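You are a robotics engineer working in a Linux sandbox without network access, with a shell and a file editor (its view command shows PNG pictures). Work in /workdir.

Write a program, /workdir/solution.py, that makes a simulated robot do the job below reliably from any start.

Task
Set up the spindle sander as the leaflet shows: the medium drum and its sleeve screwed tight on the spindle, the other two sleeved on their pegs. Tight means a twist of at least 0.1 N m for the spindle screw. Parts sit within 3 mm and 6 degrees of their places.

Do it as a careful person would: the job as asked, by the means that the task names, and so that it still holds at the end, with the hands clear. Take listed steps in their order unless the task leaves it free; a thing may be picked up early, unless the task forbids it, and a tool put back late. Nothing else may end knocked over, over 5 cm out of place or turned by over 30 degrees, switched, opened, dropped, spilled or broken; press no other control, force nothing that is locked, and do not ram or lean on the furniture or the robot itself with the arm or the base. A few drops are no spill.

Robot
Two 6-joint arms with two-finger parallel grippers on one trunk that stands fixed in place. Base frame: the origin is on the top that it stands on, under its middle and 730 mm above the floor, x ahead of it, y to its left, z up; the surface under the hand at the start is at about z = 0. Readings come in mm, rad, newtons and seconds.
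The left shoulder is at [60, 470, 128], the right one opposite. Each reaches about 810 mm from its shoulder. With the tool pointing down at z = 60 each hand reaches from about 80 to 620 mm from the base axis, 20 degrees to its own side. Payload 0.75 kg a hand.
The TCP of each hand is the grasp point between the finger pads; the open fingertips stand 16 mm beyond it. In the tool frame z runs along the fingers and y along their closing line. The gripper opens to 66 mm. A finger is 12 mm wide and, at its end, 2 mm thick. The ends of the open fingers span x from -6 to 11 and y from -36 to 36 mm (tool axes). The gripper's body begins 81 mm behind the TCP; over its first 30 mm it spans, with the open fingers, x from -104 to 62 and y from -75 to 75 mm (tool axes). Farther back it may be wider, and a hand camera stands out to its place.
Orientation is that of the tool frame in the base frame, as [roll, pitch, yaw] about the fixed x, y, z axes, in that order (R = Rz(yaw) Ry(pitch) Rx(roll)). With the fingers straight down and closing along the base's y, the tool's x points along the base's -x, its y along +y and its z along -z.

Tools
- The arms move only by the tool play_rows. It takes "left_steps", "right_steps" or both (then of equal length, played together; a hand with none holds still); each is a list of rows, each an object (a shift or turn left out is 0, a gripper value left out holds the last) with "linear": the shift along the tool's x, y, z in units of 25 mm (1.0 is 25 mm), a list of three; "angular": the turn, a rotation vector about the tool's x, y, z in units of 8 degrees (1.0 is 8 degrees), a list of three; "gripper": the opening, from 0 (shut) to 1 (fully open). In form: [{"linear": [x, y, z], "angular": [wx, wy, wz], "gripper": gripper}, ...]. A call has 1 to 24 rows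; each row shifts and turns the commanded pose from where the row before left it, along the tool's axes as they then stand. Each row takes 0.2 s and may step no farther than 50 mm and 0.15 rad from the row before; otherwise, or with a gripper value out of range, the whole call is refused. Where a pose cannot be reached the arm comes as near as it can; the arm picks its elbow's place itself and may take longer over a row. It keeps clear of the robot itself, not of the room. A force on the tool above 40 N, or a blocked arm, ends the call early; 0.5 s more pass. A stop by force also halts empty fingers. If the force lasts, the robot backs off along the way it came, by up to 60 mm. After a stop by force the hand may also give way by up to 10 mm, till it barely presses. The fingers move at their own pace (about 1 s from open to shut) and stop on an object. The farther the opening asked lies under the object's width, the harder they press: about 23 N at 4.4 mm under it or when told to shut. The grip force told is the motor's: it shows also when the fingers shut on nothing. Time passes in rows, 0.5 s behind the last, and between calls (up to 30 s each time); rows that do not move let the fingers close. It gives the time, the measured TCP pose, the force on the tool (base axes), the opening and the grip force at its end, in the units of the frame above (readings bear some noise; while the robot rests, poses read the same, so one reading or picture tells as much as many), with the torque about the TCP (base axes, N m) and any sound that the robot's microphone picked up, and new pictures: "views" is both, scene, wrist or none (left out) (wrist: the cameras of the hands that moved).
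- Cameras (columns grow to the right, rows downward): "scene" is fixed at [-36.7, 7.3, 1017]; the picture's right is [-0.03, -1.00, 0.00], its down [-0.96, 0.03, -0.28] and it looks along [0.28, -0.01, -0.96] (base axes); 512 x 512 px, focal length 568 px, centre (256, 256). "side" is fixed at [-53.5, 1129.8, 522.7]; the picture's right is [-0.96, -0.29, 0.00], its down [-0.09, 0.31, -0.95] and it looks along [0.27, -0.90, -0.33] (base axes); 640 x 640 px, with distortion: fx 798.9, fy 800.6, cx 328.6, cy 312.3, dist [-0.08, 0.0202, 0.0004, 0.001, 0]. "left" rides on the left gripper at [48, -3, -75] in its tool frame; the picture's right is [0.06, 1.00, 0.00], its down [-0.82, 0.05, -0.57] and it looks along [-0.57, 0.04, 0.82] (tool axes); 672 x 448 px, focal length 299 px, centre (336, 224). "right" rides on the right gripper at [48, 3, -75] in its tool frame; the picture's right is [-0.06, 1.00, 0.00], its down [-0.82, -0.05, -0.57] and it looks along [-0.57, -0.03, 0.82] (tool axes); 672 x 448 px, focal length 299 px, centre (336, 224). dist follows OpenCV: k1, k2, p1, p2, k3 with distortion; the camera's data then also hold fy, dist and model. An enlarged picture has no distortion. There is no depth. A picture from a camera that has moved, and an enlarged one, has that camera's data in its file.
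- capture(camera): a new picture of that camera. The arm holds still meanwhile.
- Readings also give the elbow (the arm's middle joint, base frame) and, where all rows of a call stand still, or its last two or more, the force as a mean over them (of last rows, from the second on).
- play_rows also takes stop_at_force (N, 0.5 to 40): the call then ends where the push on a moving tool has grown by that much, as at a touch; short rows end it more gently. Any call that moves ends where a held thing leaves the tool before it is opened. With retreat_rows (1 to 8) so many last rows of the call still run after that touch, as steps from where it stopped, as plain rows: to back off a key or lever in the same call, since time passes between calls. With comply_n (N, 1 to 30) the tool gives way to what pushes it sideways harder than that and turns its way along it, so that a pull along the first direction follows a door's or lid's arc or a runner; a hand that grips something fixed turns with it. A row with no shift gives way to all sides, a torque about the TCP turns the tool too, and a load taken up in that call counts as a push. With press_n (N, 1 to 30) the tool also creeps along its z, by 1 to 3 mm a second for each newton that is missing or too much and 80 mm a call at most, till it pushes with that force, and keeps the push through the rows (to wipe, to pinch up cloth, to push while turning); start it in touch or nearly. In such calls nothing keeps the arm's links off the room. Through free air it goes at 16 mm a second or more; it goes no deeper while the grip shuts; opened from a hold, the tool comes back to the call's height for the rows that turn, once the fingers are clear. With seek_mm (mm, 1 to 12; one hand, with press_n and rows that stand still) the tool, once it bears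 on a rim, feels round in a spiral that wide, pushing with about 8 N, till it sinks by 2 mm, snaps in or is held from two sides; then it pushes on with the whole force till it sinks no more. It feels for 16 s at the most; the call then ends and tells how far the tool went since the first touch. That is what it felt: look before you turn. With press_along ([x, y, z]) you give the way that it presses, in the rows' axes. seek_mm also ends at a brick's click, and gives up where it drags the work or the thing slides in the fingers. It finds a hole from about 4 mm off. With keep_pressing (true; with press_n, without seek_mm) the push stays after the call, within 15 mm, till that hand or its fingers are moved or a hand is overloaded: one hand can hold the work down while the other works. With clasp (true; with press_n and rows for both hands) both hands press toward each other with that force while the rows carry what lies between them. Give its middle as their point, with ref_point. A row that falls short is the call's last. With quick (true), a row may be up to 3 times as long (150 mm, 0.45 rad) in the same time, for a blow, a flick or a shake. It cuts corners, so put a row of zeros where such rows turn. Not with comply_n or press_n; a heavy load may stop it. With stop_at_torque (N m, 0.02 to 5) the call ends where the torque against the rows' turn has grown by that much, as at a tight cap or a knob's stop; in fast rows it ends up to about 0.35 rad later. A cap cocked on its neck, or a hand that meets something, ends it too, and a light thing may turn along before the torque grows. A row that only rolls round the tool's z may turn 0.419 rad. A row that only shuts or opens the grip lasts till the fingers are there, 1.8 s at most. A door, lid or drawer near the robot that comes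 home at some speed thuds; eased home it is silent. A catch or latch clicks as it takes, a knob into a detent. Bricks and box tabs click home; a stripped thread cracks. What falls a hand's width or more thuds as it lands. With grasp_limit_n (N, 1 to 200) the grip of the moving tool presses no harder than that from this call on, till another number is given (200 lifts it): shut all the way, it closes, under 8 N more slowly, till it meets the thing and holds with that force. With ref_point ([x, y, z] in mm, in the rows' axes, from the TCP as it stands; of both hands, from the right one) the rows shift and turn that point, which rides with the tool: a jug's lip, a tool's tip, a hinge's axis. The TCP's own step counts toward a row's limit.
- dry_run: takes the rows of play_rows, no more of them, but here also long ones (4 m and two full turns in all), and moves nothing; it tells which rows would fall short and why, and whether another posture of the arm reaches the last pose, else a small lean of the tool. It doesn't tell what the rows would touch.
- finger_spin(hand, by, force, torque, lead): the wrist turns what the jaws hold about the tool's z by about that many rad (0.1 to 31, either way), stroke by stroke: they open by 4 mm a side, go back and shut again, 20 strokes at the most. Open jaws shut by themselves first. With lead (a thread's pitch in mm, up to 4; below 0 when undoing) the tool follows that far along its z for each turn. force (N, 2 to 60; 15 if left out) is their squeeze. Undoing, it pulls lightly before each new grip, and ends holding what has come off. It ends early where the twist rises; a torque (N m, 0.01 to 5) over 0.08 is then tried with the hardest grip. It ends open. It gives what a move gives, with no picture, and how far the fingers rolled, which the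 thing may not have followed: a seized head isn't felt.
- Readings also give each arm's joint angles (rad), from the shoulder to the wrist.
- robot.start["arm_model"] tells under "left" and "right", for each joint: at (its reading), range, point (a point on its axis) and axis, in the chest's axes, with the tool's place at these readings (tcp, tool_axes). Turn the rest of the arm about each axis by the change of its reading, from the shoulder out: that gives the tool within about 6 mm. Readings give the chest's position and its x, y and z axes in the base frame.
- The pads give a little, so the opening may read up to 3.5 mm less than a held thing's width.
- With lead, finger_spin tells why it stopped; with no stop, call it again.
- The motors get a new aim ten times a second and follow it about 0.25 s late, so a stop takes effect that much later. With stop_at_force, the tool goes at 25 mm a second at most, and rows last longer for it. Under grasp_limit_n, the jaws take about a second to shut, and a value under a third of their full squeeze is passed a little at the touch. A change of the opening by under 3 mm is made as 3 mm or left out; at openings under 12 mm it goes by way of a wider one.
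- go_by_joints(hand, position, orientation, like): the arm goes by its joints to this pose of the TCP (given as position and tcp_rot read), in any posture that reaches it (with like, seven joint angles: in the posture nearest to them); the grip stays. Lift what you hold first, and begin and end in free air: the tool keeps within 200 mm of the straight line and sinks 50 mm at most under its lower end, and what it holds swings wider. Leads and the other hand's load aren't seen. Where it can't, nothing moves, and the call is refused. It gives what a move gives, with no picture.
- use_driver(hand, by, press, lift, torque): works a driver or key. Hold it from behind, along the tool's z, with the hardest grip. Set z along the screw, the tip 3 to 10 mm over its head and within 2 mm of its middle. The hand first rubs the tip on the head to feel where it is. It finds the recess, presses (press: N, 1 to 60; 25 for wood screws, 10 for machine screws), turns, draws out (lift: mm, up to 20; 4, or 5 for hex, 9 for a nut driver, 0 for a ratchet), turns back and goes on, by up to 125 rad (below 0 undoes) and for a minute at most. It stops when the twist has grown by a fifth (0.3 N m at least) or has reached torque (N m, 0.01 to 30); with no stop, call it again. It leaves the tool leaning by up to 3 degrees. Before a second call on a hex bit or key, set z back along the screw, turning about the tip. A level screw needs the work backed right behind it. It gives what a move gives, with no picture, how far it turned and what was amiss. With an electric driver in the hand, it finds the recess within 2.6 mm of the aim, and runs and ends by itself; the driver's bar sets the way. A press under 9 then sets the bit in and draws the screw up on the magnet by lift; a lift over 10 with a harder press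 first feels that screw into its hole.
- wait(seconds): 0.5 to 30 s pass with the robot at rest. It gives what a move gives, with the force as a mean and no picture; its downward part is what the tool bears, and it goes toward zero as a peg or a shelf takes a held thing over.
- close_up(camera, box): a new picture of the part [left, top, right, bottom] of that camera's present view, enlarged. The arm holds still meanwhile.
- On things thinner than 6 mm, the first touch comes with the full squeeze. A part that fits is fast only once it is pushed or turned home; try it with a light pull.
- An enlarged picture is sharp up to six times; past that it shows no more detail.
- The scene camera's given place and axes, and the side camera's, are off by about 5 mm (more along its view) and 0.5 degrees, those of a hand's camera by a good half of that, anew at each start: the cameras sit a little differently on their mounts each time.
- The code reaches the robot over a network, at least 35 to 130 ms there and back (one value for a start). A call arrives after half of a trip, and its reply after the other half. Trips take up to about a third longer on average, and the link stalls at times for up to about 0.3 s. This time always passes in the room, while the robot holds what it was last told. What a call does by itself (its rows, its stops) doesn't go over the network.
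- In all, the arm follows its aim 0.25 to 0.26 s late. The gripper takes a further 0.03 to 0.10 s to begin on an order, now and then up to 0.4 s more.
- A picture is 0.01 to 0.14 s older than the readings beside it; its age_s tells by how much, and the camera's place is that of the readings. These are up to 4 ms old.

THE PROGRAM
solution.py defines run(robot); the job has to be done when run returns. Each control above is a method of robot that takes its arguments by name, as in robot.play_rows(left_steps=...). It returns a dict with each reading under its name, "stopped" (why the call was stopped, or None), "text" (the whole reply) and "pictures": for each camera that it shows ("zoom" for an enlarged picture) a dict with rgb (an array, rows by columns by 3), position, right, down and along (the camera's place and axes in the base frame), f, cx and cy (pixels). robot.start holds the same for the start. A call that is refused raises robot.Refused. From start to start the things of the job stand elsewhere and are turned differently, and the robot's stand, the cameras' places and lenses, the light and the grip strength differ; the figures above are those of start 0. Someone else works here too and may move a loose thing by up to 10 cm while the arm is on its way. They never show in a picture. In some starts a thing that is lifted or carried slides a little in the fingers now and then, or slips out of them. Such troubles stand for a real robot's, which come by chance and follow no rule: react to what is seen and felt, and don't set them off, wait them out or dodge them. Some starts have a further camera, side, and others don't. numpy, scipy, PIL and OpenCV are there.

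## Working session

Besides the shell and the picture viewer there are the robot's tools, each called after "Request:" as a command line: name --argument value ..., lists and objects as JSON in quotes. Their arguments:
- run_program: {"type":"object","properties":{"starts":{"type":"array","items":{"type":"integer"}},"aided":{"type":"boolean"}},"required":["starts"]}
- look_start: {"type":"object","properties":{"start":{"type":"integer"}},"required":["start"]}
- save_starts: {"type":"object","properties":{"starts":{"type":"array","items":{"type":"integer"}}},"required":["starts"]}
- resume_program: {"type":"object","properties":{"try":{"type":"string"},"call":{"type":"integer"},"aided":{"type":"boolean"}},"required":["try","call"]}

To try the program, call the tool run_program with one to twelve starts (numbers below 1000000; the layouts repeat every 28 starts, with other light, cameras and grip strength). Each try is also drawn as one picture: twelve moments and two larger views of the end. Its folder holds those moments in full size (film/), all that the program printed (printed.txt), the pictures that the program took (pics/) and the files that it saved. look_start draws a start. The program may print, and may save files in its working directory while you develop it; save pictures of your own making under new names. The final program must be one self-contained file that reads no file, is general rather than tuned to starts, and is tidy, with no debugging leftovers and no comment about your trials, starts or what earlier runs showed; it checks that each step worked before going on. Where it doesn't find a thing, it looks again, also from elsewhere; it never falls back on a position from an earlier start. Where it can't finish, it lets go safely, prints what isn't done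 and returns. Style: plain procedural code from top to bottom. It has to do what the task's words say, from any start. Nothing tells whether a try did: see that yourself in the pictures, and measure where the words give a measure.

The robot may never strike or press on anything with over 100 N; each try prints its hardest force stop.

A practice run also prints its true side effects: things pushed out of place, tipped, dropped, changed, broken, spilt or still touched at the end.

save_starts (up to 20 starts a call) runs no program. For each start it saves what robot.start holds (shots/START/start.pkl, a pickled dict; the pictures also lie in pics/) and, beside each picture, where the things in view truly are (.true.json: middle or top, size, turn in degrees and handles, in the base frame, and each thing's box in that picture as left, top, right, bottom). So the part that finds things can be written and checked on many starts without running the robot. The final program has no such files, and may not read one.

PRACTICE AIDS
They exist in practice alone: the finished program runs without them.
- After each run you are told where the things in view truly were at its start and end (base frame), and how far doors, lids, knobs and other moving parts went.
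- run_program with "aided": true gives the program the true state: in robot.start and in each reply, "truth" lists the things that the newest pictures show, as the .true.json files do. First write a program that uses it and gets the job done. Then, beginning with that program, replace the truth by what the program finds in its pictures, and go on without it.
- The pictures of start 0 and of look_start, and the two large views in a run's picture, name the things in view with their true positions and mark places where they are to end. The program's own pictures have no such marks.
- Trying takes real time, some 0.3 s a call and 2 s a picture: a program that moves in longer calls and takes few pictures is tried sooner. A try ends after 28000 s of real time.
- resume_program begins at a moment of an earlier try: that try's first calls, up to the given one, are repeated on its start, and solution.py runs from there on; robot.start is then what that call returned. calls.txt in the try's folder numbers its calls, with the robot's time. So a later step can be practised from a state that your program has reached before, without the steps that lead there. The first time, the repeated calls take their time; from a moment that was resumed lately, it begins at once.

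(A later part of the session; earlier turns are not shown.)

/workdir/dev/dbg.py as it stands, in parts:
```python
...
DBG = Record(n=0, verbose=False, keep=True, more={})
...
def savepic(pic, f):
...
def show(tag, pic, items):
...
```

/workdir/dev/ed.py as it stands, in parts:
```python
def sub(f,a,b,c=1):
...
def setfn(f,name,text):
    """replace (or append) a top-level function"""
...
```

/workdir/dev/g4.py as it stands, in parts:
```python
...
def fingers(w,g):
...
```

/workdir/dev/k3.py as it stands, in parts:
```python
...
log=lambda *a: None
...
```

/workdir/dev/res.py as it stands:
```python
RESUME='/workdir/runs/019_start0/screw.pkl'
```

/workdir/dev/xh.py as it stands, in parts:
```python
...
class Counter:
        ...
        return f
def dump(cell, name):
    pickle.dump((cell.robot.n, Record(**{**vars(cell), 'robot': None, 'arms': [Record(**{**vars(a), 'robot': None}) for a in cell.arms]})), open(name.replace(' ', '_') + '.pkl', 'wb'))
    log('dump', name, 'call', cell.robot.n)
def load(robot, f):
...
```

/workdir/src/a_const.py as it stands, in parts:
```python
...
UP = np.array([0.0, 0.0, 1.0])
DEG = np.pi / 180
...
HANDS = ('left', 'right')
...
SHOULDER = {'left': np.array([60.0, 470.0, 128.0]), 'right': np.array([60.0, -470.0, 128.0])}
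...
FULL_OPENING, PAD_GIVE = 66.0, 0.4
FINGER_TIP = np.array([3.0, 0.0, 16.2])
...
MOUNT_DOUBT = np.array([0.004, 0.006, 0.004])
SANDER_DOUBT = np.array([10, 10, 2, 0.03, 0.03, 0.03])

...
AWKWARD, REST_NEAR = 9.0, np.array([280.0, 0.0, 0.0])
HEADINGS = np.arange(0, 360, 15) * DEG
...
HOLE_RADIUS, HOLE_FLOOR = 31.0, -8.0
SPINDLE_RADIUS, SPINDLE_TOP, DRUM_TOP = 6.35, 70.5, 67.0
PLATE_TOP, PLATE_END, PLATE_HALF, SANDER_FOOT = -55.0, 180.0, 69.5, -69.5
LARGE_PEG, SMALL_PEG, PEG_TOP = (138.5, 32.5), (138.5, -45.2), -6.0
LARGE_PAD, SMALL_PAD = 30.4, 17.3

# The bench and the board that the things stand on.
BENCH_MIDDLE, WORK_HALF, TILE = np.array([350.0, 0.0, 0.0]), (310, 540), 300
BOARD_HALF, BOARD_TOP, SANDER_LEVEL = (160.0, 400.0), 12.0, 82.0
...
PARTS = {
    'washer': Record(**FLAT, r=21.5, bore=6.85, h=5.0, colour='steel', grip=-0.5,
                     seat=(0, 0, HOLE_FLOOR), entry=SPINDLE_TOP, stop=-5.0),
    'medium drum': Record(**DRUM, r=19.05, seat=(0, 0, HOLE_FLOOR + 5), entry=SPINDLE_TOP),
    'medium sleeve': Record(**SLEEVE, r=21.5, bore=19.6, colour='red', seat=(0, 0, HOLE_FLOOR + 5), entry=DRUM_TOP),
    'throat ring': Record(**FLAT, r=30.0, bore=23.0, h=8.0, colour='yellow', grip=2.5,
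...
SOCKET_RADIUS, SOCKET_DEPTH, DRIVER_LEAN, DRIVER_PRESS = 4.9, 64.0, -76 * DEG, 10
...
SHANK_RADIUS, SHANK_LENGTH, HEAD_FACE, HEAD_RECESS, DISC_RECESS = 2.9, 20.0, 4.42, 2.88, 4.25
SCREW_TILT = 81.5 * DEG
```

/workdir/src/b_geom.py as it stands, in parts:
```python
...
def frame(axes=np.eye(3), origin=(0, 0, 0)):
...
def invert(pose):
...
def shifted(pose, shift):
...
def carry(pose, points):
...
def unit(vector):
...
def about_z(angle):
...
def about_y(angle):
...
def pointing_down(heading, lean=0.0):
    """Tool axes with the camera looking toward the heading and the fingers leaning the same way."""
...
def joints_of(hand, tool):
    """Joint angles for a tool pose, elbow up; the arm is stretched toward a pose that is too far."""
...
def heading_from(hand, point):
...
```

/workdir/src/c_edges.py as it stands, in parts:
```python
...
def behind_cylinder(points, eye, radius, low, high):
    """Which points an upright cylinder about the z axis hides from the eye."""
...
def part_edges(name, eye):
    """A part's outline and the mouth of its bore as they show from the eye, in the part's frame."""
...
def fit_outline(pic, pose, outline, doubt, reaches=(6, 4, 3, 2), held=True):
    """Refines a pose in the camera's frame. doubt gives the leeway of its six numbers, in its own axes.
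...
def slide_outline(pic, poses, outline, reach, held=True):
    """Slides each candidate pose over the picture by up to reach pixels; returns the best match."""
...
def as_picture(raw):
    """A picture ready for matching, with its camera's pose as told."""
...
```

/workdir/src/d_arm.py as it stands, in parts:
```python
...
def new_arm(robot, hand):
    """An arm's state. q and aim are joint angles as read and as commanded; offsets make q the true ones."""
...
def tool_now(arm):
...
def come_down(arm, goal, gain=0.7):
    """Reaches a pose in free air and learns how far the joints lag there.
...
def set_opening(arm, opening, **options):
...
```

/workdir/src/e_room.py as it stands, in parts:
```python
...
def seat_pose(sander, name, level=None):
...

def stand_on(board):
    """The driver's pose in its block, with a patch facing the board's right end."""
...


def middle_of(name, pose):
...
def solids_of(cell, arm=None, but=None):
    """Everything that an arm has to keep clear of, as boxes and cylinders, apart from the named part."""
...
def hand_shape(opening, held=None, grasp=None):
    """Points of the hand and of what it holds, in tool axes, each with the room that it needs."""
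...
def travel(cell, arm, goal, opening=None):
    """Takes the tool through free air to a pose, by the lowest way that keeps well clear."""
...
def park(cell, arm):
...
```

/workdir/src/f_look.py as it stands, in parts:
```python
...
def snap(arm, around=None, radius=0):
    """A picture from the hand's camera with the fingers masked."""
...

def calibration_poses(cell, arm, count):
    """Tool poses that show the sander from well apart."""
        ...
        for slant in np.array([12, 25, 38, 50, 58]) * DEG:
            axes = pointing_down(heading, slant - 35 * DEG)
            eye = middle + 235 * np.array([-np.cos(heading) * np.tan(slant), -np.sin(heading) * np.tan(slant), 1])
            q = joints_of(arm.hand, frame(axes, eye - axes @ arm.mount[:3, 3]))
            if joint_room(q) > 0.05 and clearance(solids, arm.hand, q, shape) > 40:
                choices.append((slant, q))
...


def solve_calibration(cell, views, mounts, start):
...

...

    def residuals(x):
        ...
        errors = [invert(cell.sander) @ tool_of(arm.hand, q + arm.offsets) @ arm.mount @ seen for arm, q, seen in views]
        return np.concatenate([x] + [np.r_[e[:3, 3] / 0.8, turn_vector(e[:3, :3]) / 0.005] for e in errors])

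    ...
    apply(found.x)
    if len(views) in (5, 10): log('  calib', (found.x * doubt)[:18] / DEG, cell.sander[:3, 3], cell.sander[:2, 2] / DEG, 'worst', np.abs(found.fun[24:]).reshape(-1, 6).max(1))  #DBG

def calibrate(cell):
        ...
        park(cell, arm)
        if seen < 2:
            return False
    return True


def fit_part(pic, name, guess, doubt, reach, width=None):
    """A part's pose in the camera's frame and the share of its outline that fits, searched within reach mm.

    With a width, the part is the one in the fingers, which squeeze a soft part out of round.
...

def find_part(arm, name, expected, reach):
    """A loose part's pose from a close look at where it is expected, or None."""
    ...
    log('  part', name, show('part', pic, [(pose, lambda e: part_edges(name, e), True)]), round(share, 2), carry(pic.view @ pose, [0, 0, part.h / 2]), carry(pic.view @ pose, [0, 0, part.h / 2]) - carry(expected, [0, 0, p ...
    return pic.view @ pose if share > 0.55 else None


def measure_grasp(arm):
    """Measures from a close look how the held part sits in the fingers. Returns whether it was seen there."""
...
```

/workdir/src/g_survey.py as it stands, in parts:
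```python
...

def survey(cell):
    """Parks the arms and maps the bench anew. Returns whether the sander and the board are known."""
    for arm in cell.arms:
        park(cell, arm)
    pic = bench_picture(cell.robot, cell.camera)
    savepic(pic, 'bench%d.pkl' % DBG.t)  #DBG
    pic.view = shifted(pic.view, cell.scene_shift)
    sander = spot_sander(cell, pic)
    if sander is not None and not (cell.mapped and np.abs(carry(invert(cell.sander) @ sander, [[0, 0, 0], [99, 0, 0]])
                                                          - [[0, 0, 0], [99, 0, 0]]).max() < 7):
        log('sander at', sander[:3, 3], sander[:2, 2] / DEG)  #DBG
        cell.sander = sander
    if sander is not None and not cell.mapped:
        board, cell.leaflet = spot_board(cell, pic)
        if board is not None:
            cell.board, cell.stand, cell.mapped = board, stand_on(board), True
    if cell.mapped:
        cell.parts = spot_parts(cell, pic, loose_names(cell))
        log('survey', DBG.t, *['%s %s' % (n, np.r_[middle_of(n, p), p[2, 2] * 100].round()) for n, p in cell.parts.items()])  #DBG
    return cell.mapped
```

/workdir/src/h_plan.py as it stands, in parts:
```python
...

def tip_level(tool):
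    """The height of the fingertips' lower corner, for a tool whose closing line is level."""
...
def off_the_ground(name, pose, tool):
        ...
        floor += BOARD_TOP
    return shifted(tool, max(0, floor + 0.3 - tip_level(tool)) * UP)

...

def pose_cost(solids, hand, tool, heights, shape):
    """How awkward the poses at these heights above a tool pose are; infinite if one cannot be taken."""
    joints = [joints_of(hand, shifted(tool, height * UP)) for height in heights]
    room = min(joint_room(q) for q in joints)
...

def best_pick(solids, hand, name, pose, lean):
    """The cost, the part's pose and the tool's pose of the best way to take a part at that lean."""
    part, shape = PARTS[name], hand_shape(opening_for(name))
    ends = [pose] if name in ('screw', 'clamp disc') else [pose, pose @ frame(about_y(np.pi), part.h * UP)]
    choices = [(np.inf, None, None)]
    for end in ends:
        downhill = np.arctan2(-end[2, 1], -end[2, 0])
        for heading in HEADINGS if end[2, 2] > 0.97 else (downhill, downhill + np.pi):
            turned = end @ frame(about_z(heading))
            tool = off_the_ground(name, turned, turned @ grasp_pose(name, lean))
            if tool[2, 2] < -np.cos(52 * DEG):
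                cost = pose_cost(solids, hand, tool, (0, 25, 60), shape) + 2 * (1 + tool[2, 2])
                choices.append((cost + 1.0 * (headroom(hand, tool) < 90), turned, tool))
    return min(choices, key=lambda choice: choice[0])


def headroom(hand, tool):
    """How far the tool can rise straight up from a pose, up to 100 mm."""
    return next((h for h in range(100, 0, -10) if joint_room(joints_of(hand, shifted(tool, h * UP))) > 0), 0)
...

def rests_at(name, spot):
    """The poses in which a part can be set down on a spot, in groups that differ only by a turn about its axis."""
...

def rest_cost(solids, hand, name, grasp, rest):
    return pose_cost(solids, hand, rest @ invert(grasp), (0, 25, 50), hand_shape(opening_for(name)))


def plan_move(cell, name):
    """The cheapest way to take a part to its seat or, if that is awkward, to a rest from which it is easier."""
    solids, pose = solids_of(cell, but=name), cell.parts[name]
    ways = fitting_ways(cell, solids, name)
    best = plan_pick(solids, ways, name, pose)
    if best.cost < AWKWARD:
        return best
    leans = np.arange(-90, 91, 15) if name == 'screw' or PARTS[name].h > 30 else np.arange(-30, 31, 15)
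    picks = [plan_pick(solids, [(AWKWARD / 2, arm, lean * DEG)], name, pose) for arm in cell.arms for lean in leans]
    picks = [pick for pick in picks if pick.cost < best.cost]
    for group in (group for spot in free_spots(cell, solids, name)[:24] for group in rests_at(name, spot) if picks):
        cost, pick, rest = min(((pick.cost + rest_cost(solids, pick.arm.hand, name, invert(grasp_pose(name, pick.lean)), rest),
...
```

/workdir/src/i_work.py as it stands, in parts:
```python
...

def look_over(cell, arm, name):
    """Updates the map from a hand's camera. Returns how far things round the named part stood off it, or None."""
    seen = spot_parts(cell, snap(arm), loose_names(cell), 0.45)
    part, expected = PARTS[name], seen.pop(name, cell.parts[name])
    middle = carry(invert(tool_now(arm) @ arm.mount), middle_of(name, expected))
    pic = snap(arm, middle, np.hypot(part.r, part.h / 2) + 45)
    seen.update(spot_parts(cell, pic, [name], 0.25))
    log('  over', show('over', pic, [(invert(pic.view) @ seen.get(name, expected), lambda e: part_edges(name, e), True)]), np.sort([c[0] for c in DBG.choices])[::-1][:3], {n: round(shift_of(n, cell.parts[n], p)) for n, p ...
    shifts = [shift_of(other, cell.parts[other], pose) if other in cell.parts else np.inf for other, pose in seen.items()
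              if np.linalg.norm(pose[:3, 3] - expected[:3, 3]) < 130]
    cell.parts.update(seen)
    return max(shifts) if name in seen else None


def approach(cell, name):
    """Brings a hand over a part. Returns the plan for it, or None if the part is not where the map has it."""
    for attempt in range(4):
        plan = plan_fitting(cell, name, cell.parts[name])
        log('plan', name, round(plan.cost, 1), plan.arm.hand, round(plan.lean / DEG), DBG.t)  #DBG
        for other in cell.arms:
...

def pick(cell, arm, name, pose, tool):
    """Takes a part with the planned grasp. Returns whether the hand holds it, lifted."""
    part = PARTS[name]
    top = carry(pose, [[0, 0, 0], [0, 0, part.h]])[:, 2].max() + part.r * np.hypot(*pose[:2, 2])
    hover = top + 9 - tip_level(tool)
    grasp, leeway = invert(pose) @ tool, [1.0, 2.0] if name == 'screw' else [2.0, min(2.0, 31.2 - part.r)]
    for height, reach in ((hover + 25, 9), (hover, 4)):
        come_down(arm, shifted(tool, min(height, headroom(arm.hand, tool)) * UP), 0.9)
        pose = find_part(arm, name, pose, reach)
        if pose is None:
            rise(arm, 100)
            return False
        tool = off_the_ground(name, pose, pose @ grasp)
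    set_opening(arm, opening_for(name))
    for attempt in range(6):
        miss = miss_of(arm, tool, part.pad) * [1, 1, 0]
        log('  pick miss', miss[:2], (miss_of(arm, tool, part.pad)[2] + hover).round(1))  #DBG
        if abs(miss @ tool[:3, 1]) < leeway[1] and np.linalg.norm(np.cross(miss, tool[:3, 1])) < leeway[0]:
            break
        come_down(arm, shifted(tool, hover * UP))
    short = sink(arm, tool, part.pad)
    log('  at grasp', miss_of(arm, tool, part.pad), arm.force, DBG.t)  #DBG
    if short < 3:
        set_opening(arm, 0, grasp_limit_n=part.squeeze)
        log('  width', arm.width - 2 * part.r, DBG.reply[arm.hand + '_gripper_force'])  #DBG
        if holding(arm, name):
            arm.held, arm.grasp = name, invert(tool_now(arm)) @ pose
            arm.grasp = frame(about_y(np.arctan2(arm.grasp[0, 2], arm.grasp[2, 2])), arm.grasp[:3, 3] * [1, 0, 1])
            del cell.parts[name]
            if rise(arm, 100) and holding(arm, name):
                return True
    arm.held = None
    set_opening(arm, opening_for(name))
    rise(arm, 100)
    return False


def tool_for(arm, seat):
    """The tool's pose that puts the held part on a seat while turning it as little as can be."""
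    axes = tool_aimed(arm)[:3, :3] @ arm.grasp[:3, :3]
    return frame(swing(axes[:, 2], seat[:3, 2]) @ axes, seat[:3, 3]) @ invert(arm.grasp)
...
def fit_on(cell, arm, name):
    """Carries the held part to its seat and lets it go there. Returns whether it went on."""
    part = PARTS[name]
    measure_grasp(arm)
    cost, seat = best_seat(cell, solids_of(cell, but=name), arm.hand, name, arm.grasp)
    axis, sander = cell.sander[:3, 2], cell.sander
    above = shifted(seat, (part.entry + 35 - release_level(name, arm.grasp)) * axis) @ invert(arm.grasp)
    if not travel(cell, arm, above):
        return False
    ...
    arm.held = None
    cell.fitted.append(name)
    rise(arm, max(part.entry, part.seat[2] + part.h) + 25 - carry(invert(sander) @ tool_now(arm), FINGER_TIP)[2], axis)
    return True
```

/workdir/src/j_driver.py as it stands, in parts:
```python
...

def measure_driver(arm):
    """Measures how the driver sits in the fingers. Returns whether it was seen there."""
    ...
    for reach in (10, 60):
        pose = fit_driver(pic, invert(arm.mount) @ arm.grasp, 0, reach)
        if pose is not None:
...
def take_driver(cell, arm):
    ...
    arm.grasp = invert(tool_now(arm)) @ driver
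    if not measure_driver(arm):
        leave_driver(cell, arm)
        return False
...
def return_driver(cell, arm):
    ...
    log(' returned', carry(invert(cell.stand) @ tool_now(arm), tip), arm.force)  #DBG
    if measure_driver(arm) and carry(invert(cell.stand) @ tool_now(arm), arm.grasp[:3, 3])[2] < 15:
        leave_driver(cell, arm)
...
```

View /workdir/v/m.png

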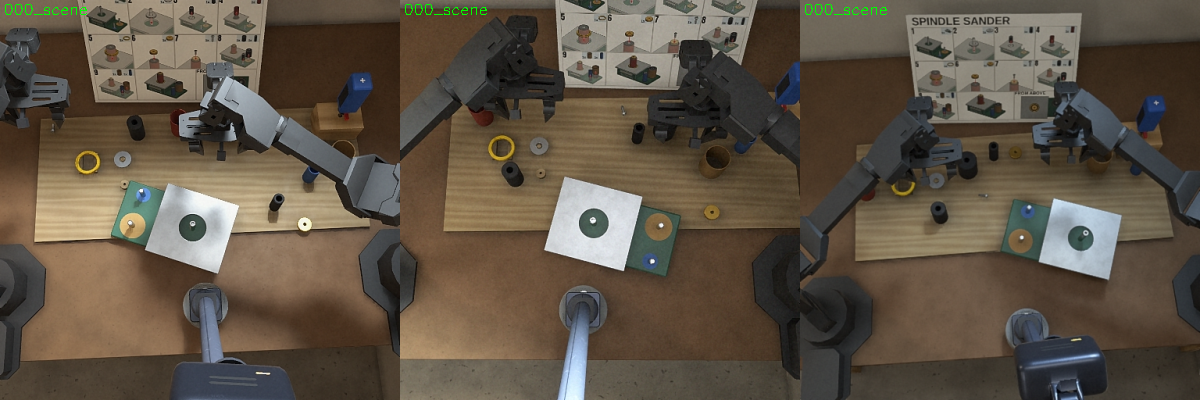

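```bash
cd /workdir && cat > /tmp/e.py <<'EOF'
exec(open('/workdir/dev/ed.py').read())
sub('src/a_const.py','SANDER_DOUBT = np.array([10, 10, 2, 0.03, 0.03, 0.03])','SANDER_DOUBT = np.array([10, 10, 10, 0.04, 0.04, 0.03])')
sub('src/e_room.py','''def stand_on(''','''def sander_gap(board, sander):
    """How far the sander's foot is above the board where that bears it. It may hang tilted over the edge."""
    x, y, _ = carry(invert(board) @ sander, SANDER_WEIGHT)
    support = carry(board, [*np.clip([x, y], np.negative(BOARD_HALF), BOARD_HALF), 0])
    return SANDER_FOOT - carry(invert(sander), support)[2]


def stand_on(''')
sub('src/a_const.py','LARGE_PAD, SMALL_PAD = 30.4, 17.3\n','LARGE_PAD, SMALL_PAD, SANDER_WEIGHT = 30.4, 17.3, (20.0, 0.0, -50.0)\n')
sub('src/f_look.py','''        return np.concatenate([x] + [np.r_[e[:3, 3] / 0.8''','''        gap = sander_gap(cell.board, shifted(cell.sander, (start - cell.sander)[:3, 3] * [1, 1, 0]))
        return np.concatenate([x, [gap / 1.5]] + [np.r_[e[:3, 3] / 0.8''')
sub('src/f_look.py','found.fun[24:]','found.fun[25:]')
sub('src/f_look.py','''        if seen < 2:
            return False
    return True
''','''        if seen < 2:
            return False
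    shift = (cell.sander - start)[:3, 3] * [1, 1, 0]
    cell.scene_shift, cell.board, cell.stand = cell.scene_shift + shift, shifted(cell.board, shift), shifted(cell.stand, shift)
    cell.leaflet = None if cell.leaflet is None else shifted(cell.leaflet, shift)
    cell.parts = {name: shifted(pose, shift) for name, pose in cell.parts.items()}
    return True
''')
sub('src/f_look.py','''    return pic.view @ pose if share > 0.55 else None


def measure_grasp''','''    return pic.view @ pose if share > least else None


def find_on_post(cell, arm, name):
    """A part's pose on its spindle or peg as the hand's camera shows it from above, and its height over its seat."""
    part = PARTS[name]
    sander = find_sander(cell, snap(arm), cell.sander, 24)
    if sander is None:
        return None, np.inf
    seat = seat_pose(sander, name)
    pic = snap(arm, carry(invert(tool_now(arm) @ arm.mount) @ seat, (part.h + 5) * UP), part.r + 18)

    def outline(eye):
        edges = part_edges(name, eye + part.h * UP)
        edges = edges[edges[:, 2] > (0 if name == 'screw' else part.h - 4)]
        if name in ('washer', 'throat ring'):
            post = SPINDLE_RADIUS if name == 'washer' else PARTS['medium sleeve'].r
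            edges = edges[~behind_cylinder(edges[:, :3], eye + part.h * UP, post + 1, 0, SPINDLE_TOP - HOLE_FLOOR)]
        if name == 'screw':
            edges = edges[edges[:, 2] > SHANK_LENGTH - 4]
        return edges - np.r_[part.h * UP, 0, 0, 0]

    tops = [invert(pic.view) @ seat @ frame(origin=(part.h + height) * UP)
            for height in (0, 3, 6, 9, 13, 18, 24, 31, 39, 48, 58) if height < part.entry - part.seat[2] + 8]
    tries = [fit_outline(pic, slide_outline(pic, [top], outline, int(1.5 * pic.f / top[2, 3]) + 2), outline,
                         [1, 1, 2, 0.02, 0.02, 0.001], (4, 3, 2)) for top in tops]
    heights = [(invert(seat) @ pic.view @ top)[2, 3] - part.h for top, _, _ in tries]
    best = np.argmax([share - 0.1 * (abs(height) > SEATED) for (_, share, _), height in zip(tries, heights)])
    log('  post', name, show('post', pic, [(tries[best][0], outline, True)]), round(tries[best][1], 2), (invert(seat) @ pic.view @ tries[best][0])[:3, 3] - part.h * UP, np.round([t[1] for t in tries][:5], 2), np.round(heights[:5], 1))  #DBG
    if tries[best][1] < 0.35:
        return None, np.inf
    return pic.view @ tries[best][0] @ frame(origin=-part.h * UP), heights[best]


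def measure_grasp''')
sub('src/f_look.py','def find_part(arm, name, expected, reach):','def find_part(arm, name, expected, reach, least=0.55):')
sub('src/a_const.py',"SCREW_TILT = 81.5 * DEG\n","SCREW_TILT, SCREW_LOOSE, SEATED = 81.5 * DEG, 6.0, 3.0\n")
setfn('src/g_survey.py','survey','''
def survey(cell):
    """Parks the arms and maps the bench anew. Returns whether the sander and the board are known."""
    for arm in cell.arms:
        park(cell, arm)
    pic = bench_picture(cell.robot, cell.camera)
    savepic(pic, 'bench%d.pkl' % DBG.t)  #DBG
    pic.view = shifted(pic.view, cell.scene_shift)
    sander, marks = spot_sander(cell, pic), [[0, 0, 0], [PLATE_END, 0, 0]]
    if sander is not None and (not cell.mapped or np.abs(carry(sander - cell.sander, marks)[:, :2]).max() > 10):
        log('sander at', sander[:3, 3], sander[:2, 2] / DEG)  #DBG
        cell.sander = sander
        if not cell.mapped:
            board, cell.leaflet = spot_board(cell, pic)
            if board is None:
                return False
            cell.board, cell.stand, cell.mapped = board, stand_on(board), True
        cell.sander = shifted(sander, -sander_gap(cell.board, sander) * UP)
    if cell.mapped:
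        cell.parts = spot_parts(cell, pic, loose_names(cell))
        log('survey', DBG.t, *['%s %s' % (n, np.r_[middle_of(n, p), p[2, 2] * 100].round()) for n, p in cell.parts.items()])  #DBG
    return cell.mapped
''')
# ---- planning
setfn('src/h_plan.py','tip_level','''
def tip_level(tool, opening=0):
    """The height of the fingertips' lowest corner."""
    return carry(tool, FINGER_TIP + [[x, y * (opening / 2 + 2), 0] for x in (-5, 5) for y in (-1, 1)])[:, 2].min()


def way_out(tool):
    """The steepest direction in which the tool can leave a part that lies between its fingers."""
    return unit(UP - tool[:3, 1] * tool[2, 1])
''')
sub('src/h_plan.py','return shifted(tool, max(0, floor + 0.3 - tip_level(tool)) * UP)','''low = floor + 0.3 - tip_level(tool, opening_for(name) * (abs(tool[2, 1]) > 0.1))
    return shifted(tool, max(low, 0) / way_out(tool)[2] * way_out(tool))''')
sub('src/h_plan.py','''def pose_cost(solids, hand, tool, heights, shape):
    """How awkward the poses at these heights above a tool pose are; infinite if one cannot be taken."""
    joints = [joints_of(hand, shifted(tool, height * UP)) for height in heights]''','''def pose_cost(solids, hand, tool, heights, shape):
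    """How awkward the poses at these heights above a tool pose are; infinite if one cannot be taken."""
    joints = [joints_of(hand, shifted(tool, height * way_out(tool))) for height in heights]''')
setfn('src/h_plan.py','best_pick','''
def best_pick(solids, hand, name, pose, lean):
    """The cost, the part's pose and the tool's pose of the best way to take a part at that lean."""
    part, shape = PARTS[name], hand_shape(opening_for(name))
    ends = [pose] if name in ('screw', 'clamp disc') else [pose, pose @ frame(about_y(np.pi), part.h * UP)]
    choices = [(np.inf, None, None)]
    for end in ends:
        downhill, rolls = np.arctan2(-end[2, 1], -end[2, 0]), (0, -15, 15, -30, 30) if part.h > 30 else (0,)
        ways = [(downhill + side + roll * DEG, abs(roll) / 8) for side in (0, np.pi) for roll in rolls]
        for heading, cost in [(heading, 0) for heading in HEADINGS] if end[2, 2] > 0.97 else ways:
            turned = end @ frame(about_z(heading))
            tool = turned @ grasp_pose(name, lean)
            if tool[2, 2] < -np.cos(52 * DEG):
                tool = off_the_ground(name, turned, tool)
                cost += pose_cost(solids, hand, tool, (0, 25, 60), shape) + 2 * (1 + tool[2, 2])
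                choices.append((cost + 1.0 * (cost < np.inf and headroom(hand, tool) < 90), turned, tool))
    return min(choices, key=lambda choice: choice[0])
''')
setfn('src/h_plan.py','rests_at','''
def rests_at(name, spot, lying):
    """The poses in which a part can be set down on a spot, in groups that differ only by a turn about its axis."""
    if not lying:
        return [[resting(name, spot, spot[2], heading) for heading in HEADINGS]]
    tilt = SCREW_TILT if name == 'screw' else np.pi / 2
    return [[resting(name, spot, spot[2], heading, tilt) @ frame(about_z(spin)) for spin in (0, np.pi)]
            for heading in HEADINGS[::2]]
''')
setfn('src/h_plan.py','rest_cost','''
def rest_cost(solids, hand, name, grasp, rest):
    tool = rest @ invert(grasp)
    if tool[2, 2] > 0.01:
        return np.inf
    return pose_cost(solids, hand, tool, (0, 25, 50), hand_shape(opening_for(name))) + 2 * (1 + tool[2, 2])


def rest_choices(cell, solids, name, away_from=None):
    """Groups of poses in which a part could be set down, each with what that costs in itself."""
    spots = [spot for spot in free_spots(cell, solids, name) if away_from is None or np.linalg.norm(spot - away_from) > 150]
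    standing = [(0, group) for spot in spots[:24] for group in rests_at(name, spot, False)]
    lying = [(3 * (name != 'screw'), group) for spot in spots[:12] for group in rests_at(name, spot, True)]
    return lying if name == 'screw' else standing + lying if PARTS[name].h > 30 else standing
''')
setfn('src/h_plan.py','plan_move','''
def plan_move(cell, name, away_from=None):
    """The cheapest way to take a part to its seat or, if that is awkward, to a rest from which it is easier.

    With away_from, the part is only to be cleared from that place.
    """
    solids, pose = solids_of(cell, but=name), cell.parts[name]
    ways = fitting_ways(cell, solids, name)
    best = plan_pick(solids, ways if away_from is None else [], name, pose)
    if best.cost < AWKWARD:
        return best
    most = 135 if name == 'screw' else 90 if PARTS[name].h > 30 else 30
    picks = [plan_pick(solids, [(AWKWARD / 2, arm, lean * DEG)], name, pose)
             for arm in cell.arms for lean in range(-most, most + 1, 15)]
    for extra, group in rest_choices(cell, solids, name, away_from):
        choices = [(extra + pick.cost + rest_cost(solids, pick.arm.hand, name, invert(grasp_pose(name, pick.lean)), rest),
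                    pick, rest) for pick in picks if extra + pick.cost + 2.5 < best.cost for rest in group]
        cost, pick, rest = min(choices, key=lambda choice: choice[0], default=(np.inf, None, None))
        if cost + 1.5 < best.cost:
            cost += plan_pick(solids, ways, name, rest).cost
            if cost < best.cost:
                best = Record(**{**vars(pick), 'cost': cost, 'rest': rest})
    return best
''')
# ---- work
setfn('src/i_work.py','look_over','''
def look_over(cell, arm, name):
    """Updates the map from a hand's camera. Returns how far things round the named part stood off it, or None."""
    part, seen = PARTS[name], spot_parts(cell, snap(arm), loose_names(cell), 0.45)
    expected = seen.pop(name, cell.parts[name])
    pose = find_part(arm, name, expected, 12, 0.8)
    if pose is None:
        middle = carry(invert(tool_now(arm) @ arm.mount), middle_of(name, expected))
        pic = snap(arm, middle, np.hypot(part.r, part.h / 2) + 45)
        pose = spot_parts(cell, pic, [name], 0.25).get(name)
        log('  over', show('over', pic, [(invert(pic.view) @ (expected if pose is None else pose), lambda e: part_edges(name, e), True)]), np.sort([c[0] for c in DBG.choices])[::-1][:3])  #DBG
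    if pose is not None:
        seen[name] = pose
    log('  shifts', {n: round(shift_of(n, cell.parts[n], p)) for n, p in seen.items() if n in cell.parts})  #DBG
    shifts = [shift_of(other, cell.parts[other], pose) if other in cell.parts else np.inf for other, pose in seen.items()
              if np.linalg.norm(pose[:3, 3] - expected[:3, 3]) < 130]
    cell.parts.update(seen)
    return max(shifts) if name in seen else None
''')
setfn('src/i_work.py','approach','''
def approach(cell, name, away_from):
    """Brings a hand over a part. Returns the plan for it, or None if the part is not where the map has it."""
    for attempt in range(4):
        plan = plan_move(cell, name, away_from)
        if plan.cost == np.inf:
            log('no plan', name)  #DBG
            break
        log('plan', name, round(plan.cost, 1), plan.arm.hand, round(plan.lean / DEG), DBG.t, '' if plan.rest is None else plan.rest[:3, 2:].T.ravel())  #DBG
        for other in cell.arms:
            if other is not plan.arm:
                park(cell, other)
        travel(cell, plan.arm, shifted(plan.tool, headroom(plan.arm.hand, plan.tool) * way_out(plan.tool)), FULL_OPENING)
        shift = look_over(cell, plan.arm, name)
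        if shift is None:
            return None
        if shift < 7:
            break
    return plan
''')
setfn('src/i_work.py','pick','''
def pick(cell, arm, name, pose, tool):
    """Takes a part with the planned grasp. Returns whether the hand holds it, lifted."""
    part, way = PARTS[name], way_out(tool)
    top = carry(pose, [[0, 0, 0], [0, 0, part.h]])[:, 2].max() + part.r * np.hypot(*pose[:2, 2])
    hover = top + 9 - tip_level(tool)
    grasp, leeway = invert(pose) @ tool, [1.0, 2.0] if name == 'screw' else [2.0, min(2.0, 31.2 - part.r)]
    for height, reach in ((hover + 25, 9), (hover, 4)):
        come_down(arm, shifted(tool, min(height, headroom(arm.hand, tool)) * way), 0.9)
        pose = find_part(arm, name, pose, reach)
        if pose is None:
            rise(arm, 100, way)
            return False
        tool = off_the_ground(name, pose, pose @ grasp)
    set_opening(arm, opening_for(name))
    for attempt in range(6):
        miss = miss_of(arm, tool, part.pad)
        log('  pick miss', np.array([miss @ np.cross(way, tool[:3, 1]), miss @ tool[:3, 1], miss @ way + hover]))  #DBG
        if abs(miss @ tool[:3, 1]) < leeway[1] and abs(miss @ np.cross(way, tool[:3, 1])) < leeway[0]:
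            break
        come_down(arm, shifted(tool, hover * way))
    short = sink(arm, tool, part.pad, way)
    log('  at grasp', miss_of(arm, tool, part.pad), arm.force, DBG.t)  #DBG
    if short < 3:
        set_opening(arm, 0, grasp_limit_n=part.squeeze)
        log('  width', round(arm.width - 2 * part.r, 1), DBG.reply[arm.hand + '_gripper_force'])  #DBG
        if holding(arm, name):
            arm.held, arm.grasp = name, invert(tool_now(arm)) @ pose
            arm.grasp = frame(about_y(np.arctan2(arm.grasp[0, 2], arm.grasp[2, 2])), arm.grasp[:3, 3] * [1, 0, 1])
            del cell.parts[name]
            rise(arm, 100)
            if holding(arm, name):
                return True
    arm.held = None
    set_opening(arm, opening_for(name))
    rise(arm, 100, way)
    return False


def put_down(cell, arm, rests):
    """Sets the held part down in the easiest of these poses and lets it go."""
    name = arm.held
    part, solids = PARTS[name], solids_of(cell, but=name)
    measure_grasp(arm)
    rest = min(rests, key=lambda rest: rest_cost(solids, arm.hand, name, arm.grasp, rest))
    tool = off_the_ground(name, rest, rest @ invert(arm.grasp))
    log('put down', name, rest[:3, 3], rest[:3, 2], rest_cost(solids, arm.hand, name, arm.grasp, rest))  #DBG
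    if travel(cell, arm, shifted(tool, 50 * UP)) and come_down(arm, shifted(tool, 12 * UP), 0.9):
        sink(arm, shifted(tool, -3 * UP), part.pad, push=4)
    if holding(arm, name):
        cell.parts[name] = shifted(rest, (tool_now(arm) @ arm.grasp - rest)[:3, 3] * [1, 1, 0])
    arm.held = None
    set_opening(arm, opening_for(name))
    rise(arm, 100)
''')
sub('src/i_work.py','''    cost, seat = best_seat(cell, solids_of(cell, but=name), arm.hand, name, arm.grasp)
''','''    cost, seat = best_seat(cell, solids_of(cell, but=name), arm.hand, name, arm.grasp)
    if cost == np.inf:
        return False
''')
sub('src/i_work.py','''    cell.fitted.append(name)
    rise(arm, max''','''    rise(arm, max''')
sub('src/i_work.py','''Returns whether it went on."""''','''Returns whether it got that far."""''')
sub('src/j_driver.py','''def measure_driver(arm):''','''def measure_driver(arm, lowest=0):''')
sub('src/j_driver.py','''invert(arm.mount) @ arm.grasp, 0, reach)''','''invert(arm.mount) @ arm.grasp, lowest, reach)''')
sub('src/j_driver.py','''    if not measure_driver(arm):
        leave''','''    if not measure_driver(arm, SOCKET_DEPTH):
        leave''')
sub('src/j_driver.py','''    if measure_driver(arm) and carry''','''    if measure_driver(arm, SOCKET_DEPTH) and carry''')
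EOF
python3 /tmp/e.py
cat > src/k_job.py <<'EOF'


# ---------------------------------------------------------------- the job

def new_cell(robot):
    """What is known of the bench. Till it is mapped, things are taken to stand in its middle."""
    board = frame(origin=BENCH_MIDDLE + BOARD_TOP * UP)
    return Record(robot=robot, arms=[new_arm(robot, hand) for hand in HANDS], mapped=False,
                  camera=as_picture(robot.start['pictures']['scene']), scene_shift=np.zeros(3),
                  board=board, stand=stand_on(board), leaflet=None, sander=shifted(board, -SANDER_FOOT * UP),
                  parts={}, fitted=[], misses={name: [] for name in PARTS})


def check_seat(cell, arm, name):
    """Looks whether a part rests on its seat and notes where it is. Returns whether it does."""
    pose, height = find_on_post(cell, arm, name)
    if abs(height) < SEATED or name == 'screw' and 0 < height < SCREW_LOOSE + SEATED:
        cell.fitted.append(name)
    elif pose is not None:
        cell.parts[name] = pose
    return name in cell.fitted


def search(cell, name):
    """Looks for a part with the scene camera, then with the hands' cameras. Returns whether it was found."""
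    if survey(cell) and name in cell.parts:
        return True
    seat = carry(cell.sander, [*PARTS[name].seat[:2], 0])
    for place in [seat] + [carry(cell.board, (x, y, 0)) for y in (300, 100, -100, -300) for x in (-150, 100)]:
        arm = min(cell.arms, key=lambda arm: np.linalg.norm(place - SHOULDER[arm.hand]))
        view = viewpoint(cell, arm, place)
        if view is None:
            continue
        for other in cell.arms:
            if other is not arm:
                park(cell, other)
        travel(cell, arm, view, FULL_OPENING)
        if place is seat:
            check_seat(cell, arm, name)
        if name in cell.fitted or name in cell.parts:
            return True
        cell.parts.update(spot_parts(cell, snap(arm, carry(invert(view @ arm.mount), place), 170), [name], 0.25))
    return name in cell.parts


def viewpoint(cell, arm, place):
    """The tool's pose from which the camera looks down on a place most easily, or None."""
    solids, shape, choices = solids_of(cell), hand_shape(FULL_OPENING), []
    for heading in heading_from(arm.hand, place) + np.arange(-90, 91, 30) * DEG:
        for slant in np.array([12, 25, 38, 50]) * DEG:
            tool = camera_over(arm, place, heading, slant, 250)
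            choices.append((pose_cost(solids, arm.hand, tool, (-25, 0), shape) + 2 * slant, tool))
    cost, tool = min(choices, key=lambda choice: choice[0])
    return tool if cost < np.inf else None


def set_aside(cell, arm):
    """Puts the held part down wherever there is room, or lets go of nothing if it has slipped out."""
    name = arm.held
    if holding(arm, name):
        choices = rest_choices(cell, solids_of(cell, but=name), name)
        put_down(cell, arm, [rest for _, group in choices for rest in group])
    arm.held = None


def move(cell, name, away_from=None):
    """Takes a part one move on: to its seat or to a better place. Returns False if there is no way to take it."""
    plan = approach(cell, name, away_from)
    if plan is None:
        cell.misses[name].append(middle_of(name, cell.parts.pop(name)))
        return True
    if plan.cost == np.inf:
        return False
    arm = plan.arm
    if not pick(cell, arm, name, plan.pose, plan.tool):
        return True
    if plan.rest is not None:
        put_down(cell, arm, [plan.rest])
        return True
    for attempt in range(3):
        if fit_on(cell, arm, name):
            check_seat(cell, arm, name)
            return True
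        rise(arm, 80)
        if not holding(arm, name):
            break
        survey(cell)
    set_aside(cell, arm)
    return True


def install(cell, name):
    """Gets a part from wherever it is onto its seat. Returns whether it rests there."""
    for attempt in range(10):
        log('=====', name, attempt, DBG.t)  #DBG
        if name not in cell.parts and not (search(cell, name) or search(cell, name)):
            return False
        if name not in cell.fitted and not move(cell, name):
            place = middle_of(name, cell.parts[name])
            near = sorted(cell.parts, key=lambda other: np.linalg.norm(middle_of(other, cell.parts[other]) - place))
            if not any(move(cell, other, place) for other in near[1:3]
                       if np.linalg.norm(middle_of(other, cell.parts[other]) - place) < 130):
                return False
        if name in cell.fitted:
            return True
    return False


def run(robot):
    cell = new_cell(robot)
    steps = [*list(PARTS)[:6], 'tighten', *list(PARTS)[6:]]
    cell, steps = dev_start(cell, steps)  #DBG
    try:
        ready = cell.mapped or any(survey(cell) and calibrate(cell) for attempt in range(3))
        while ready and steps and (tighten(cell) if steps[0] == 'tighten' else install(cell, steps[0])):
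            dump(cell, steps[0])  #DBG
            steps.pop(0)
    except robot.Refused as refusal:
        print('A move was refused:', refusal)
    for arm in cell.arms:
        if arm.held in PARTS:
            set_aside(cell, arm)
        park(cell, arm)
    print('Not done: ' + ', '.join(steps) if steps else 'The sander is set up.')
EOF
python3 - <<'EOF'
exec(open('/workdir/dev/ed.py').read())
sub('src/f_look.py','''def calibration_poses(''','''def camera_over(arm, place, heading, slant, height):
    """The tool's pose at which its camera looks at a place from that height, slanting toward the heading."""
    axes = pointing_down(heading, slant - 35 * DEG)
    eye = place + height * np.array([-np.cos(heading) * np.tan(slant), -np.sin(heading) * np.tan(slant), 1])
    return frame(axes, eye - axes @ arm.mount[:3, 3])


def calibration_poses(''')
sub('src/f_look.py','''            axes = pointing_down(heading, slant - 35 * DEG)
            eye = middle + 235 * np.array([-np.cos(heading) * np.tan(slant), -np.sin(heading) * np.tan(slant), 1])
            q = joints_of(arm.hand, frame(axes, eye - axes @ arm.mount[:3, 3]))
''','''            q = joints_of(arm.hand, camera_over(arm, middle, heading, slant, 235))
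''')
open('/workdir/dev/xh.py','a').write('''def dev_start(cell, steps):
    robot = Counter(cell.robot); DBG.t = robot.start['t']; DBG.reply = robot.start
    cell.robot = robot
    for a in cell.arms: a.robot = robot
    if RESUME:
        cell = load(robot, RESUME); last = RESUME.split('/')[-1][:-4].replace('_', ' ')
        steps = steps[steps.index(last) + 1:] if last in steps else steps
    return cell, steps
''')
sub('dev/xh.py',"def dump(cell, name):","def dump(cell, name):\n    global new_arm")
sub('src/k_job.py',"        while ready and steps","        dump(cell, 'ready')  #DBG\n        while ready and steps")
EOF
echo "RESUME=None" > dev/res.py; python3 build.py dev/res.py dev/xh.py; time python3 dev/k3.py 5 17 25 8 3
```

```text
1975 lines
5 l0:3 l15:3 l15:4 l0:3 r0:6 l-62:5 r0:1 r75:13>(316,-407)r0:2[9s] r0:2 r0:2
17 l0:2 l0:2 l22:4 l0:3 r30:11 l-58:6 r0:1 r-60:13 r0:3 r8:4
25 l15:4 l22:4 l22:4 l15:5 r0:4 NONE l8:2 r15:3 r8:3 r75:19>(416,87)l0:2[3s]
8 l8:4 l15:3 l22:4 l8:4 r-15:9 NONE r0:1 r0:2 r0:3 r-60:10
3 l0:2 l0:1 l22:4 l0:3 r-15:9 NONE r0:1 r-30:5 r0:2 r0:2
real	0m52.125s
user	0m51.173s
sys	0m0.174s
```

Request:
run_program --starts '[56,62,58,66]'

```text
start 56: the program ran to its end; ended at 770 s after 506 calls; force stops 0; side effects: none; picture: runs/035_start56/film.png
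truly, at the start (base frame, mm): spindle sander middle [281.0, -39.0, 82.0], turned -89.0 degrees; bottom washer middle [354.0, 155.0, 23.0], turned -89.0 degrees; medium rubber drum middle [425.0, -26.0, 47.0], turned 12.0 degrees; medium sanding sleeve middle [310.0, 324.0, 47.0], turned -42.0 degrees; small rubber drum middle [164.0, -151.0, 47.0], turned 176.0 degrees; small sanding sleeve middle [293.0, -229.0, 47.0], turned 69.0 degrees; large rubber drum middle [180.0, -250.0, 47.0], turned 97.0 degrees; large sanding sleeve middle [416.0, -250.0, 47.0], turned -121.0 degrees; throat ring middle [348.0, 239.0, 26.0], turned -89.0 degrees; clamp disc middle [266.0, -321.0, 17.0], turned 31.0 degrees; spindle screw middle [266.0, 268.0, 16.0], turned 11.0 degrees; spindle sander board middle [321.0, -36.0, 12.0], turned -89.0 degrees; electric cross screwdriver middle [424.0, -374.0, 171.0], turned -89.0 degrees; way bar (green end pushed in: it drives in; red: o middle [419.0, -374.0, 120.0], slid to 5.0 (shut -5.0, open 5.0); spindle sander leaflet middle [600.0, 17.0, 133.0], turned -91.0 degrees; electric cross screwdriver shaft middle [425.0, -375.0, 67.0], turned to -0.0 degrees (shut 0.0, open 360.0)
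truly, at the end (base frame, mm): spindle sander middle [281.0, -39.0, 82.0], turned -89.0 degrees; bottom washer middle [281.0, 9.0, 76.0], turned -59.0 degrees; medium rubber drum middle [281.0, 9.0, 114.0], turned 70.0 degrees; medium sanding sleeve middle [281.0, 9.0, 113.0], turned -73.0 degrees; small rubber drum middle [237.0, -128.0, 63.0], turned 96.0 degrees; small sanding sleeve middle [237.0, -128.0, 63.0], turned 23.0 degrees; large rubber drum middle [315.0, -128.0, 63.0], turned 112.0 degrees; large sanding sleeve middle [315.0, -129.0, 63.0], turned -137.0 degrees; throat ring middle [280.0, 8.0, 78.0], turned -104.0 degrees; clamp disc middle [281.0, 8.0, 153.0], turned -165.0 degrees; spindle screw middle [280.0, 9.0, 149.0], turned -131.0 degrees; electric cross screwdriver middle [425.0, -373.0, 171.0], turned -91.0 degrees; way bar (green end pushed in: it drives in; red: o middle [419.0, -374.0, 121.0], slid to 5.0 (shut -5.0, open 5.0); electric cross screwdriver shaft middle [423.0, -375.0, 67.0], turned to -2331.2 degrees (shut 0.0, open 360.0); tool block middle [423.0, -375.0, 47.0], turned -89.0 degrees
truly, parts that move: way bar (green end pushed in: it drives in; red: o slides from -5 (shut) to 5 (open) mm: 5 at the start, 5 to 5 on the way, 5 at the end; electric cross screwdriver shaft turns from 0 (shut) to 360 (open) degrees: -0 at the start, -2331.3 to 0.5 on the way, -2331.2 at the end
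The sander is set up.

start 62: the program ran to its end; ended at 1132 s after 794 calls; force stops 90, the hardest at 65 N; side effects: none; picture: runs/035_start62/film.png
truly, at the start (base frame, mm): spindle sander middle [184.0, 66.0, 82.0], turned 70.0 degrees; bottom washer middle [360.0, 187.0, 23.0], turned -90.0 degrees; medium rubber drum middle [431.0, 151.0, 47.0], turned 28.0 degrees; medium sanding sleeve middle [440.0, 45.0, 47.0], turned -3.0 degrees; small rubber drum middle [228.0, -177.0, 47.0], turned -3.0 degrees; small sanding sleeve middle [299.0, -267.0, 47.0], turned 28.0 degrees; large rubber drum middle [427.0, -86.0, 47.0], turned -121.0 degrees; large sanding sleeve middle [338.0, -339.0, 47.0], turned 167.0 degrees; throat ring middle [354.0, 272.0, 26.0], turned -90.0 degrees; clamp disc middle [179.0, -244.0, 17.0], turned -26.0 degrees; spindle screw middle [455.0, 364.0, 16.0], turned 61.0 degrees; spindle sander board middle [327.0, -2.0, 12.0], turned -90.0 degrees; electric cross screwdriver middle [430.0, -342.0, 171.0], turned -90.0 degrees; way bar (green end pushed in: it drives in; red: o middle [425.0, -342.0, 121.0], slid to 5.0 (shut -5.0, open 5.0); spindle sander leaflet middle [617.0, 48.0, 133.0], turned -92.0 degrees; electric cross screwdriver shaft middle [430.0, -342.0, 67.0], turned to -0.0 degrees (shut 0.0, open 360.0)
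truly, at the end (base frame, mm): spindle sander middle [184.0, 67.0, 82.0], turned 70.0 degrees; bottom washer middle [169.0, 22.0, 75.0], turned -96.0 degrees; medium rubber drum middle [165.0, 22.0, 112.0], turned 30.0 degrees; medium sanding sleeve middle [165.0, 21.0, 111.0], turned -67.0 degrees; small rubber drum middle [228.0, -177.0, 47.0], turned -3.0 degrees; small sanding sleeve middle [299.0, -267.0, 47.0], turned 28.0 degrees; large rubber drum middle [202.0, -531.0, 25.0], turned 30.0 degrees; large sanding sleeve middle [338.0, -339.0, 47.0], turned 167.0 degrees; throat ring middle [168.0, 22.0, 76.0], turned -94.0 degrees; clamp disc middle [161.0, 21.0, 151.0], turned -27.0 degrees; spindle screw middle [161.0, 21.0, 147.0], turned -168.0 degrees; electric cross screwdriver middle [429.0, -341.0, 171.0], turned -91.0 degrees; way bar (green end pushed in: it drives in; red: o middle [423.0, -341.0, 121.0], slid to 5.0 (shut -5.0, open 5.0); electric cross screwdriver shaft middle [427.0, -342.0, 67.0], turned to -2415.6 degrees (shut 0.0, open 360.0); tool block middle [426.0, -342.0, 47.0], turned -90.0 degrees
truly, parts that move: way bar (green end pushed in: it drives in; red: o slides from -5 (shut) to 5 (open) mm: 5 at the start, 5 to 5 on the way, 5 at the end; electric cross screwdriver shaft turns from 0 (shut) to 360 (open) degrees: -0 at the start, -2415.7 to 0.5 on the way, -2415.6 at the end
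Not done: large drum, small drum, large sleeve, small sleeve

start 58: the program ran to its end; ended at 902 s after 548 calls; force stops 0; side effects: none; picture: runs/035_start58/film.png
truly, at the start (base frame, mm): spindle sander middle [208.0, 17.0, 80.0], turned 96.0 degrees; bottom washer middle [368.0, 205.0, 23.0], turned -85.0 degrees; medium rubber drum middle [288.0, 362.0, 47.0], turned 85.0 degrees; medium sanding sleeve middle [533.0, 383.0, 21.0], turned -87.0 degrees; small rubber drum middle [478.0, 116.0, 47.0], turned -100.0 degrees; small sanding sleeve middle [274.0, -272.0, 47.0], turned -48.0 degrees; large rubber drum middle [466.0, -74.0, 47.0], turned 118.0 degrees; large sanding sleeve middle [451.0, 13.0, 47.0], turned -38.0 degrees; throat ring middle [356.0, 289.0, 26.0], turned -85.0 degrees; clamp disc middle [369.0, -177.0, 17.0], turned 121.0 degrees; spindle screw middle [212.0, 220.0, 16.0], turned 129.0 degrees; electric cross screwdriver middle [474.0, -318.0, 171.0], turned -85.0 degrees; way bar (green end pushed in: it drives in; red: o middle [469.0, -318.0, 120.0], slid to 5.0 (shut -5.0, open 5.0); electric cross screwdriver shaft middle [475.0, -318.0, 67.0], turned to -0.0 degrees (shut 0.0, open 360.0); tool block middle [475.0, -318.0, 47.0], turned -85.0 degrees; spindle sander board middle [348.0, 13.0, 12.0], turned -85.0 degrees
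truly, at the end (base frame, mm): spindle sander middle [208.0, 17.0, 80.0], turned 96.0 degrees; bottom washer middle [213.0, -31.0, 75.0], turned 10.0 degrees; medium rubber drum middle [211.0, -31.0, 112.0], turned 30.0 degrees; medium sanding sleeve middle [211.0, -32.0, 112.0], turned 7.0 degrees; small rubber drum middle [362.0, 91.0, 47.0], turned -100.0 degrees; small sanding sleeve middle [274.0, -272.0, 47.0], turned -48.0 degrees; large rubber drum middle [466.0, -74.0, 47.0], turned 118.0 degrees; large sanding sleeve middle [451.0, 13.0, 47.0], turned -38.0 degrees; throat ring middle [212.0, -30.0, 76.0], turned -3.0 degrees; clamp disc middle [209.0, -30.0, 151.0], turned 158.0 degrees; spindle screw middle [212.0, 220.0, 16.0], turned 129.0 degrees; electric cross screwdriver middle [474.0, -317.0, 171.0], turned -84.0 degrees; way bar (green end pushed in: it drives in; red: o middle [469.0, -318.0, 120.0], slid to 5.0 (shut -5.0, open 5.0); electric cross screwdriver shaft middle [475.0, -318.0, 67.0], turned to -1.9 degrees (shut 0.0, open 360.0); tool block middle [475.0, -318.0, 47.0], turned -85.0 degrees
truly, parts that move: way bar (green end pushed in: it drives in; red: o slides from -5 (shut) to 5 (open) mm: 5 at the start, 5 to 5 on the way, 5 at the end; electric cross screwdriver shaft turns from 0 (shut) to 360 (open) degrees: -0 at the start, -2 to -0 on the way, -1.9 at the end
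Not done: screw, tighten, large drum, small drum, large sleeve, small sleeve

start 66: the program ran to its end; ended at 593 s after 424 calls; force stops 0; side effects: none; picture: runs/035_start66/film.png
truly, at the start (base frame, mm): spindle sander middle [229.0, 40.0, 79.0], turned -157.0 degrees; bottom washer middle [423.0, 176.0, 23.0], turned -90.0 degrees; medium rubber drum middle [466.0, -77.0, 47.0], turned -115.0 degrees; medium sanding sleeve middle [462.0, 361.0, 47.0], turned -15.0 degrees; small rubber drum middle [532.0, -68.0, 47.0], turned 43.0 degrees; small sanding sleeve middle [405.0, -309.0, 47.0], turned -170.0 degrees; large rubber drum middle [487.0, 98.0, 47.0], turned -83.0 degrees; large sanding sleeve middle [407.0, -236.0, 47.0], turned -122.0 degrees; throat ring middle [418.0, 261.0, 26.0], turned -90.0 degrees; clamp disc middle [225.0, -141.0, 15.0], turned -168.0 degrees; spindle screw middle [363.0, 305.0, 16.0], turned 156.0 degrees; spindle sander board middle [388.0, -14.0, 12.0], turned -90.0 degrees; electric cross screwdriver middle [487.0, -354.0, 171.0], turned -90.0 degrees; way bar (green end pushed in: it drives in; red: o middle [482.0, -354.0, 120.0], slid to 5.0 (shut -5.0, open 5.0); electric cross screwdriver shaft middle [488.0, -354.0, 67.0], turned to -0.0 degrees (shut 0.0, open 360.0); tool block middle [488.0, -354.0, 47.0], turned -90.0 degrees
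truly, at the end (base frame, mm): spindle sander middle [229.0, 40.0, 79.0], turned -157.0 degrees; bottom washer middle [272.0, 58.0, 75.0], turned -111.0 degrees; medium rubber drum middle [271.0, 58.0, 113.0], turned -92.0 degrees; medium sanding sleeve middle [271.0, 58.0, 112.0], turned -65.0 degrees; small rubber drum middle [532.0, -68.0, 47.0], turned 43.0 degrees; small sanding sleeve middle [405.0, -309.0, 47.0], turned -170.0 degrees; large rubber drum middle [487.0, 98.0, 47.0], turned -83.0 degrees; large sanding sleeve middle [407.0, -236.0, 47.0], turned -122.0 degrees; throat ring middle [353.0, 147.0, 22.0], turned -6.0 degrees; clamp disc middle [269.0, 59.0, 152.0], turned 79.0 degrees; spindle screw middle [363.0, 305.0, 16.0], turned 156.0 degrees; electric cross screwdriver middle [487.0, -353.0, 171.0], turned -90.0 degrees; way bar (green end pushed in: it drives in; red: o middle [482.0, -354.0, 120.0], slid to 5.0 (shut -5.0, open 5.0); electric cross screwdriver shaft middle [488.0, -354.0, 67.0], turned to 0.0 degrees (shut 0.0, open 360.0); tool block middle [488.0, -354.0, 47.0], turned -90.0 degrees
truly, parts that move: way bar (green end pushed in: it drives in; red: o slides from -5 (shut) to 5 (open) mm: 5 at the start, 5 to 5 on the way, 5 at the end; electric cross screwdriver shaft turns from 0 (shut) to 360 (open) degrees: -0 at the start, -0.1 to 0.1 on the way, 0 at the end
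Not done: screw, tighten, large drum, small drum, large sleeve, small sleeve
```

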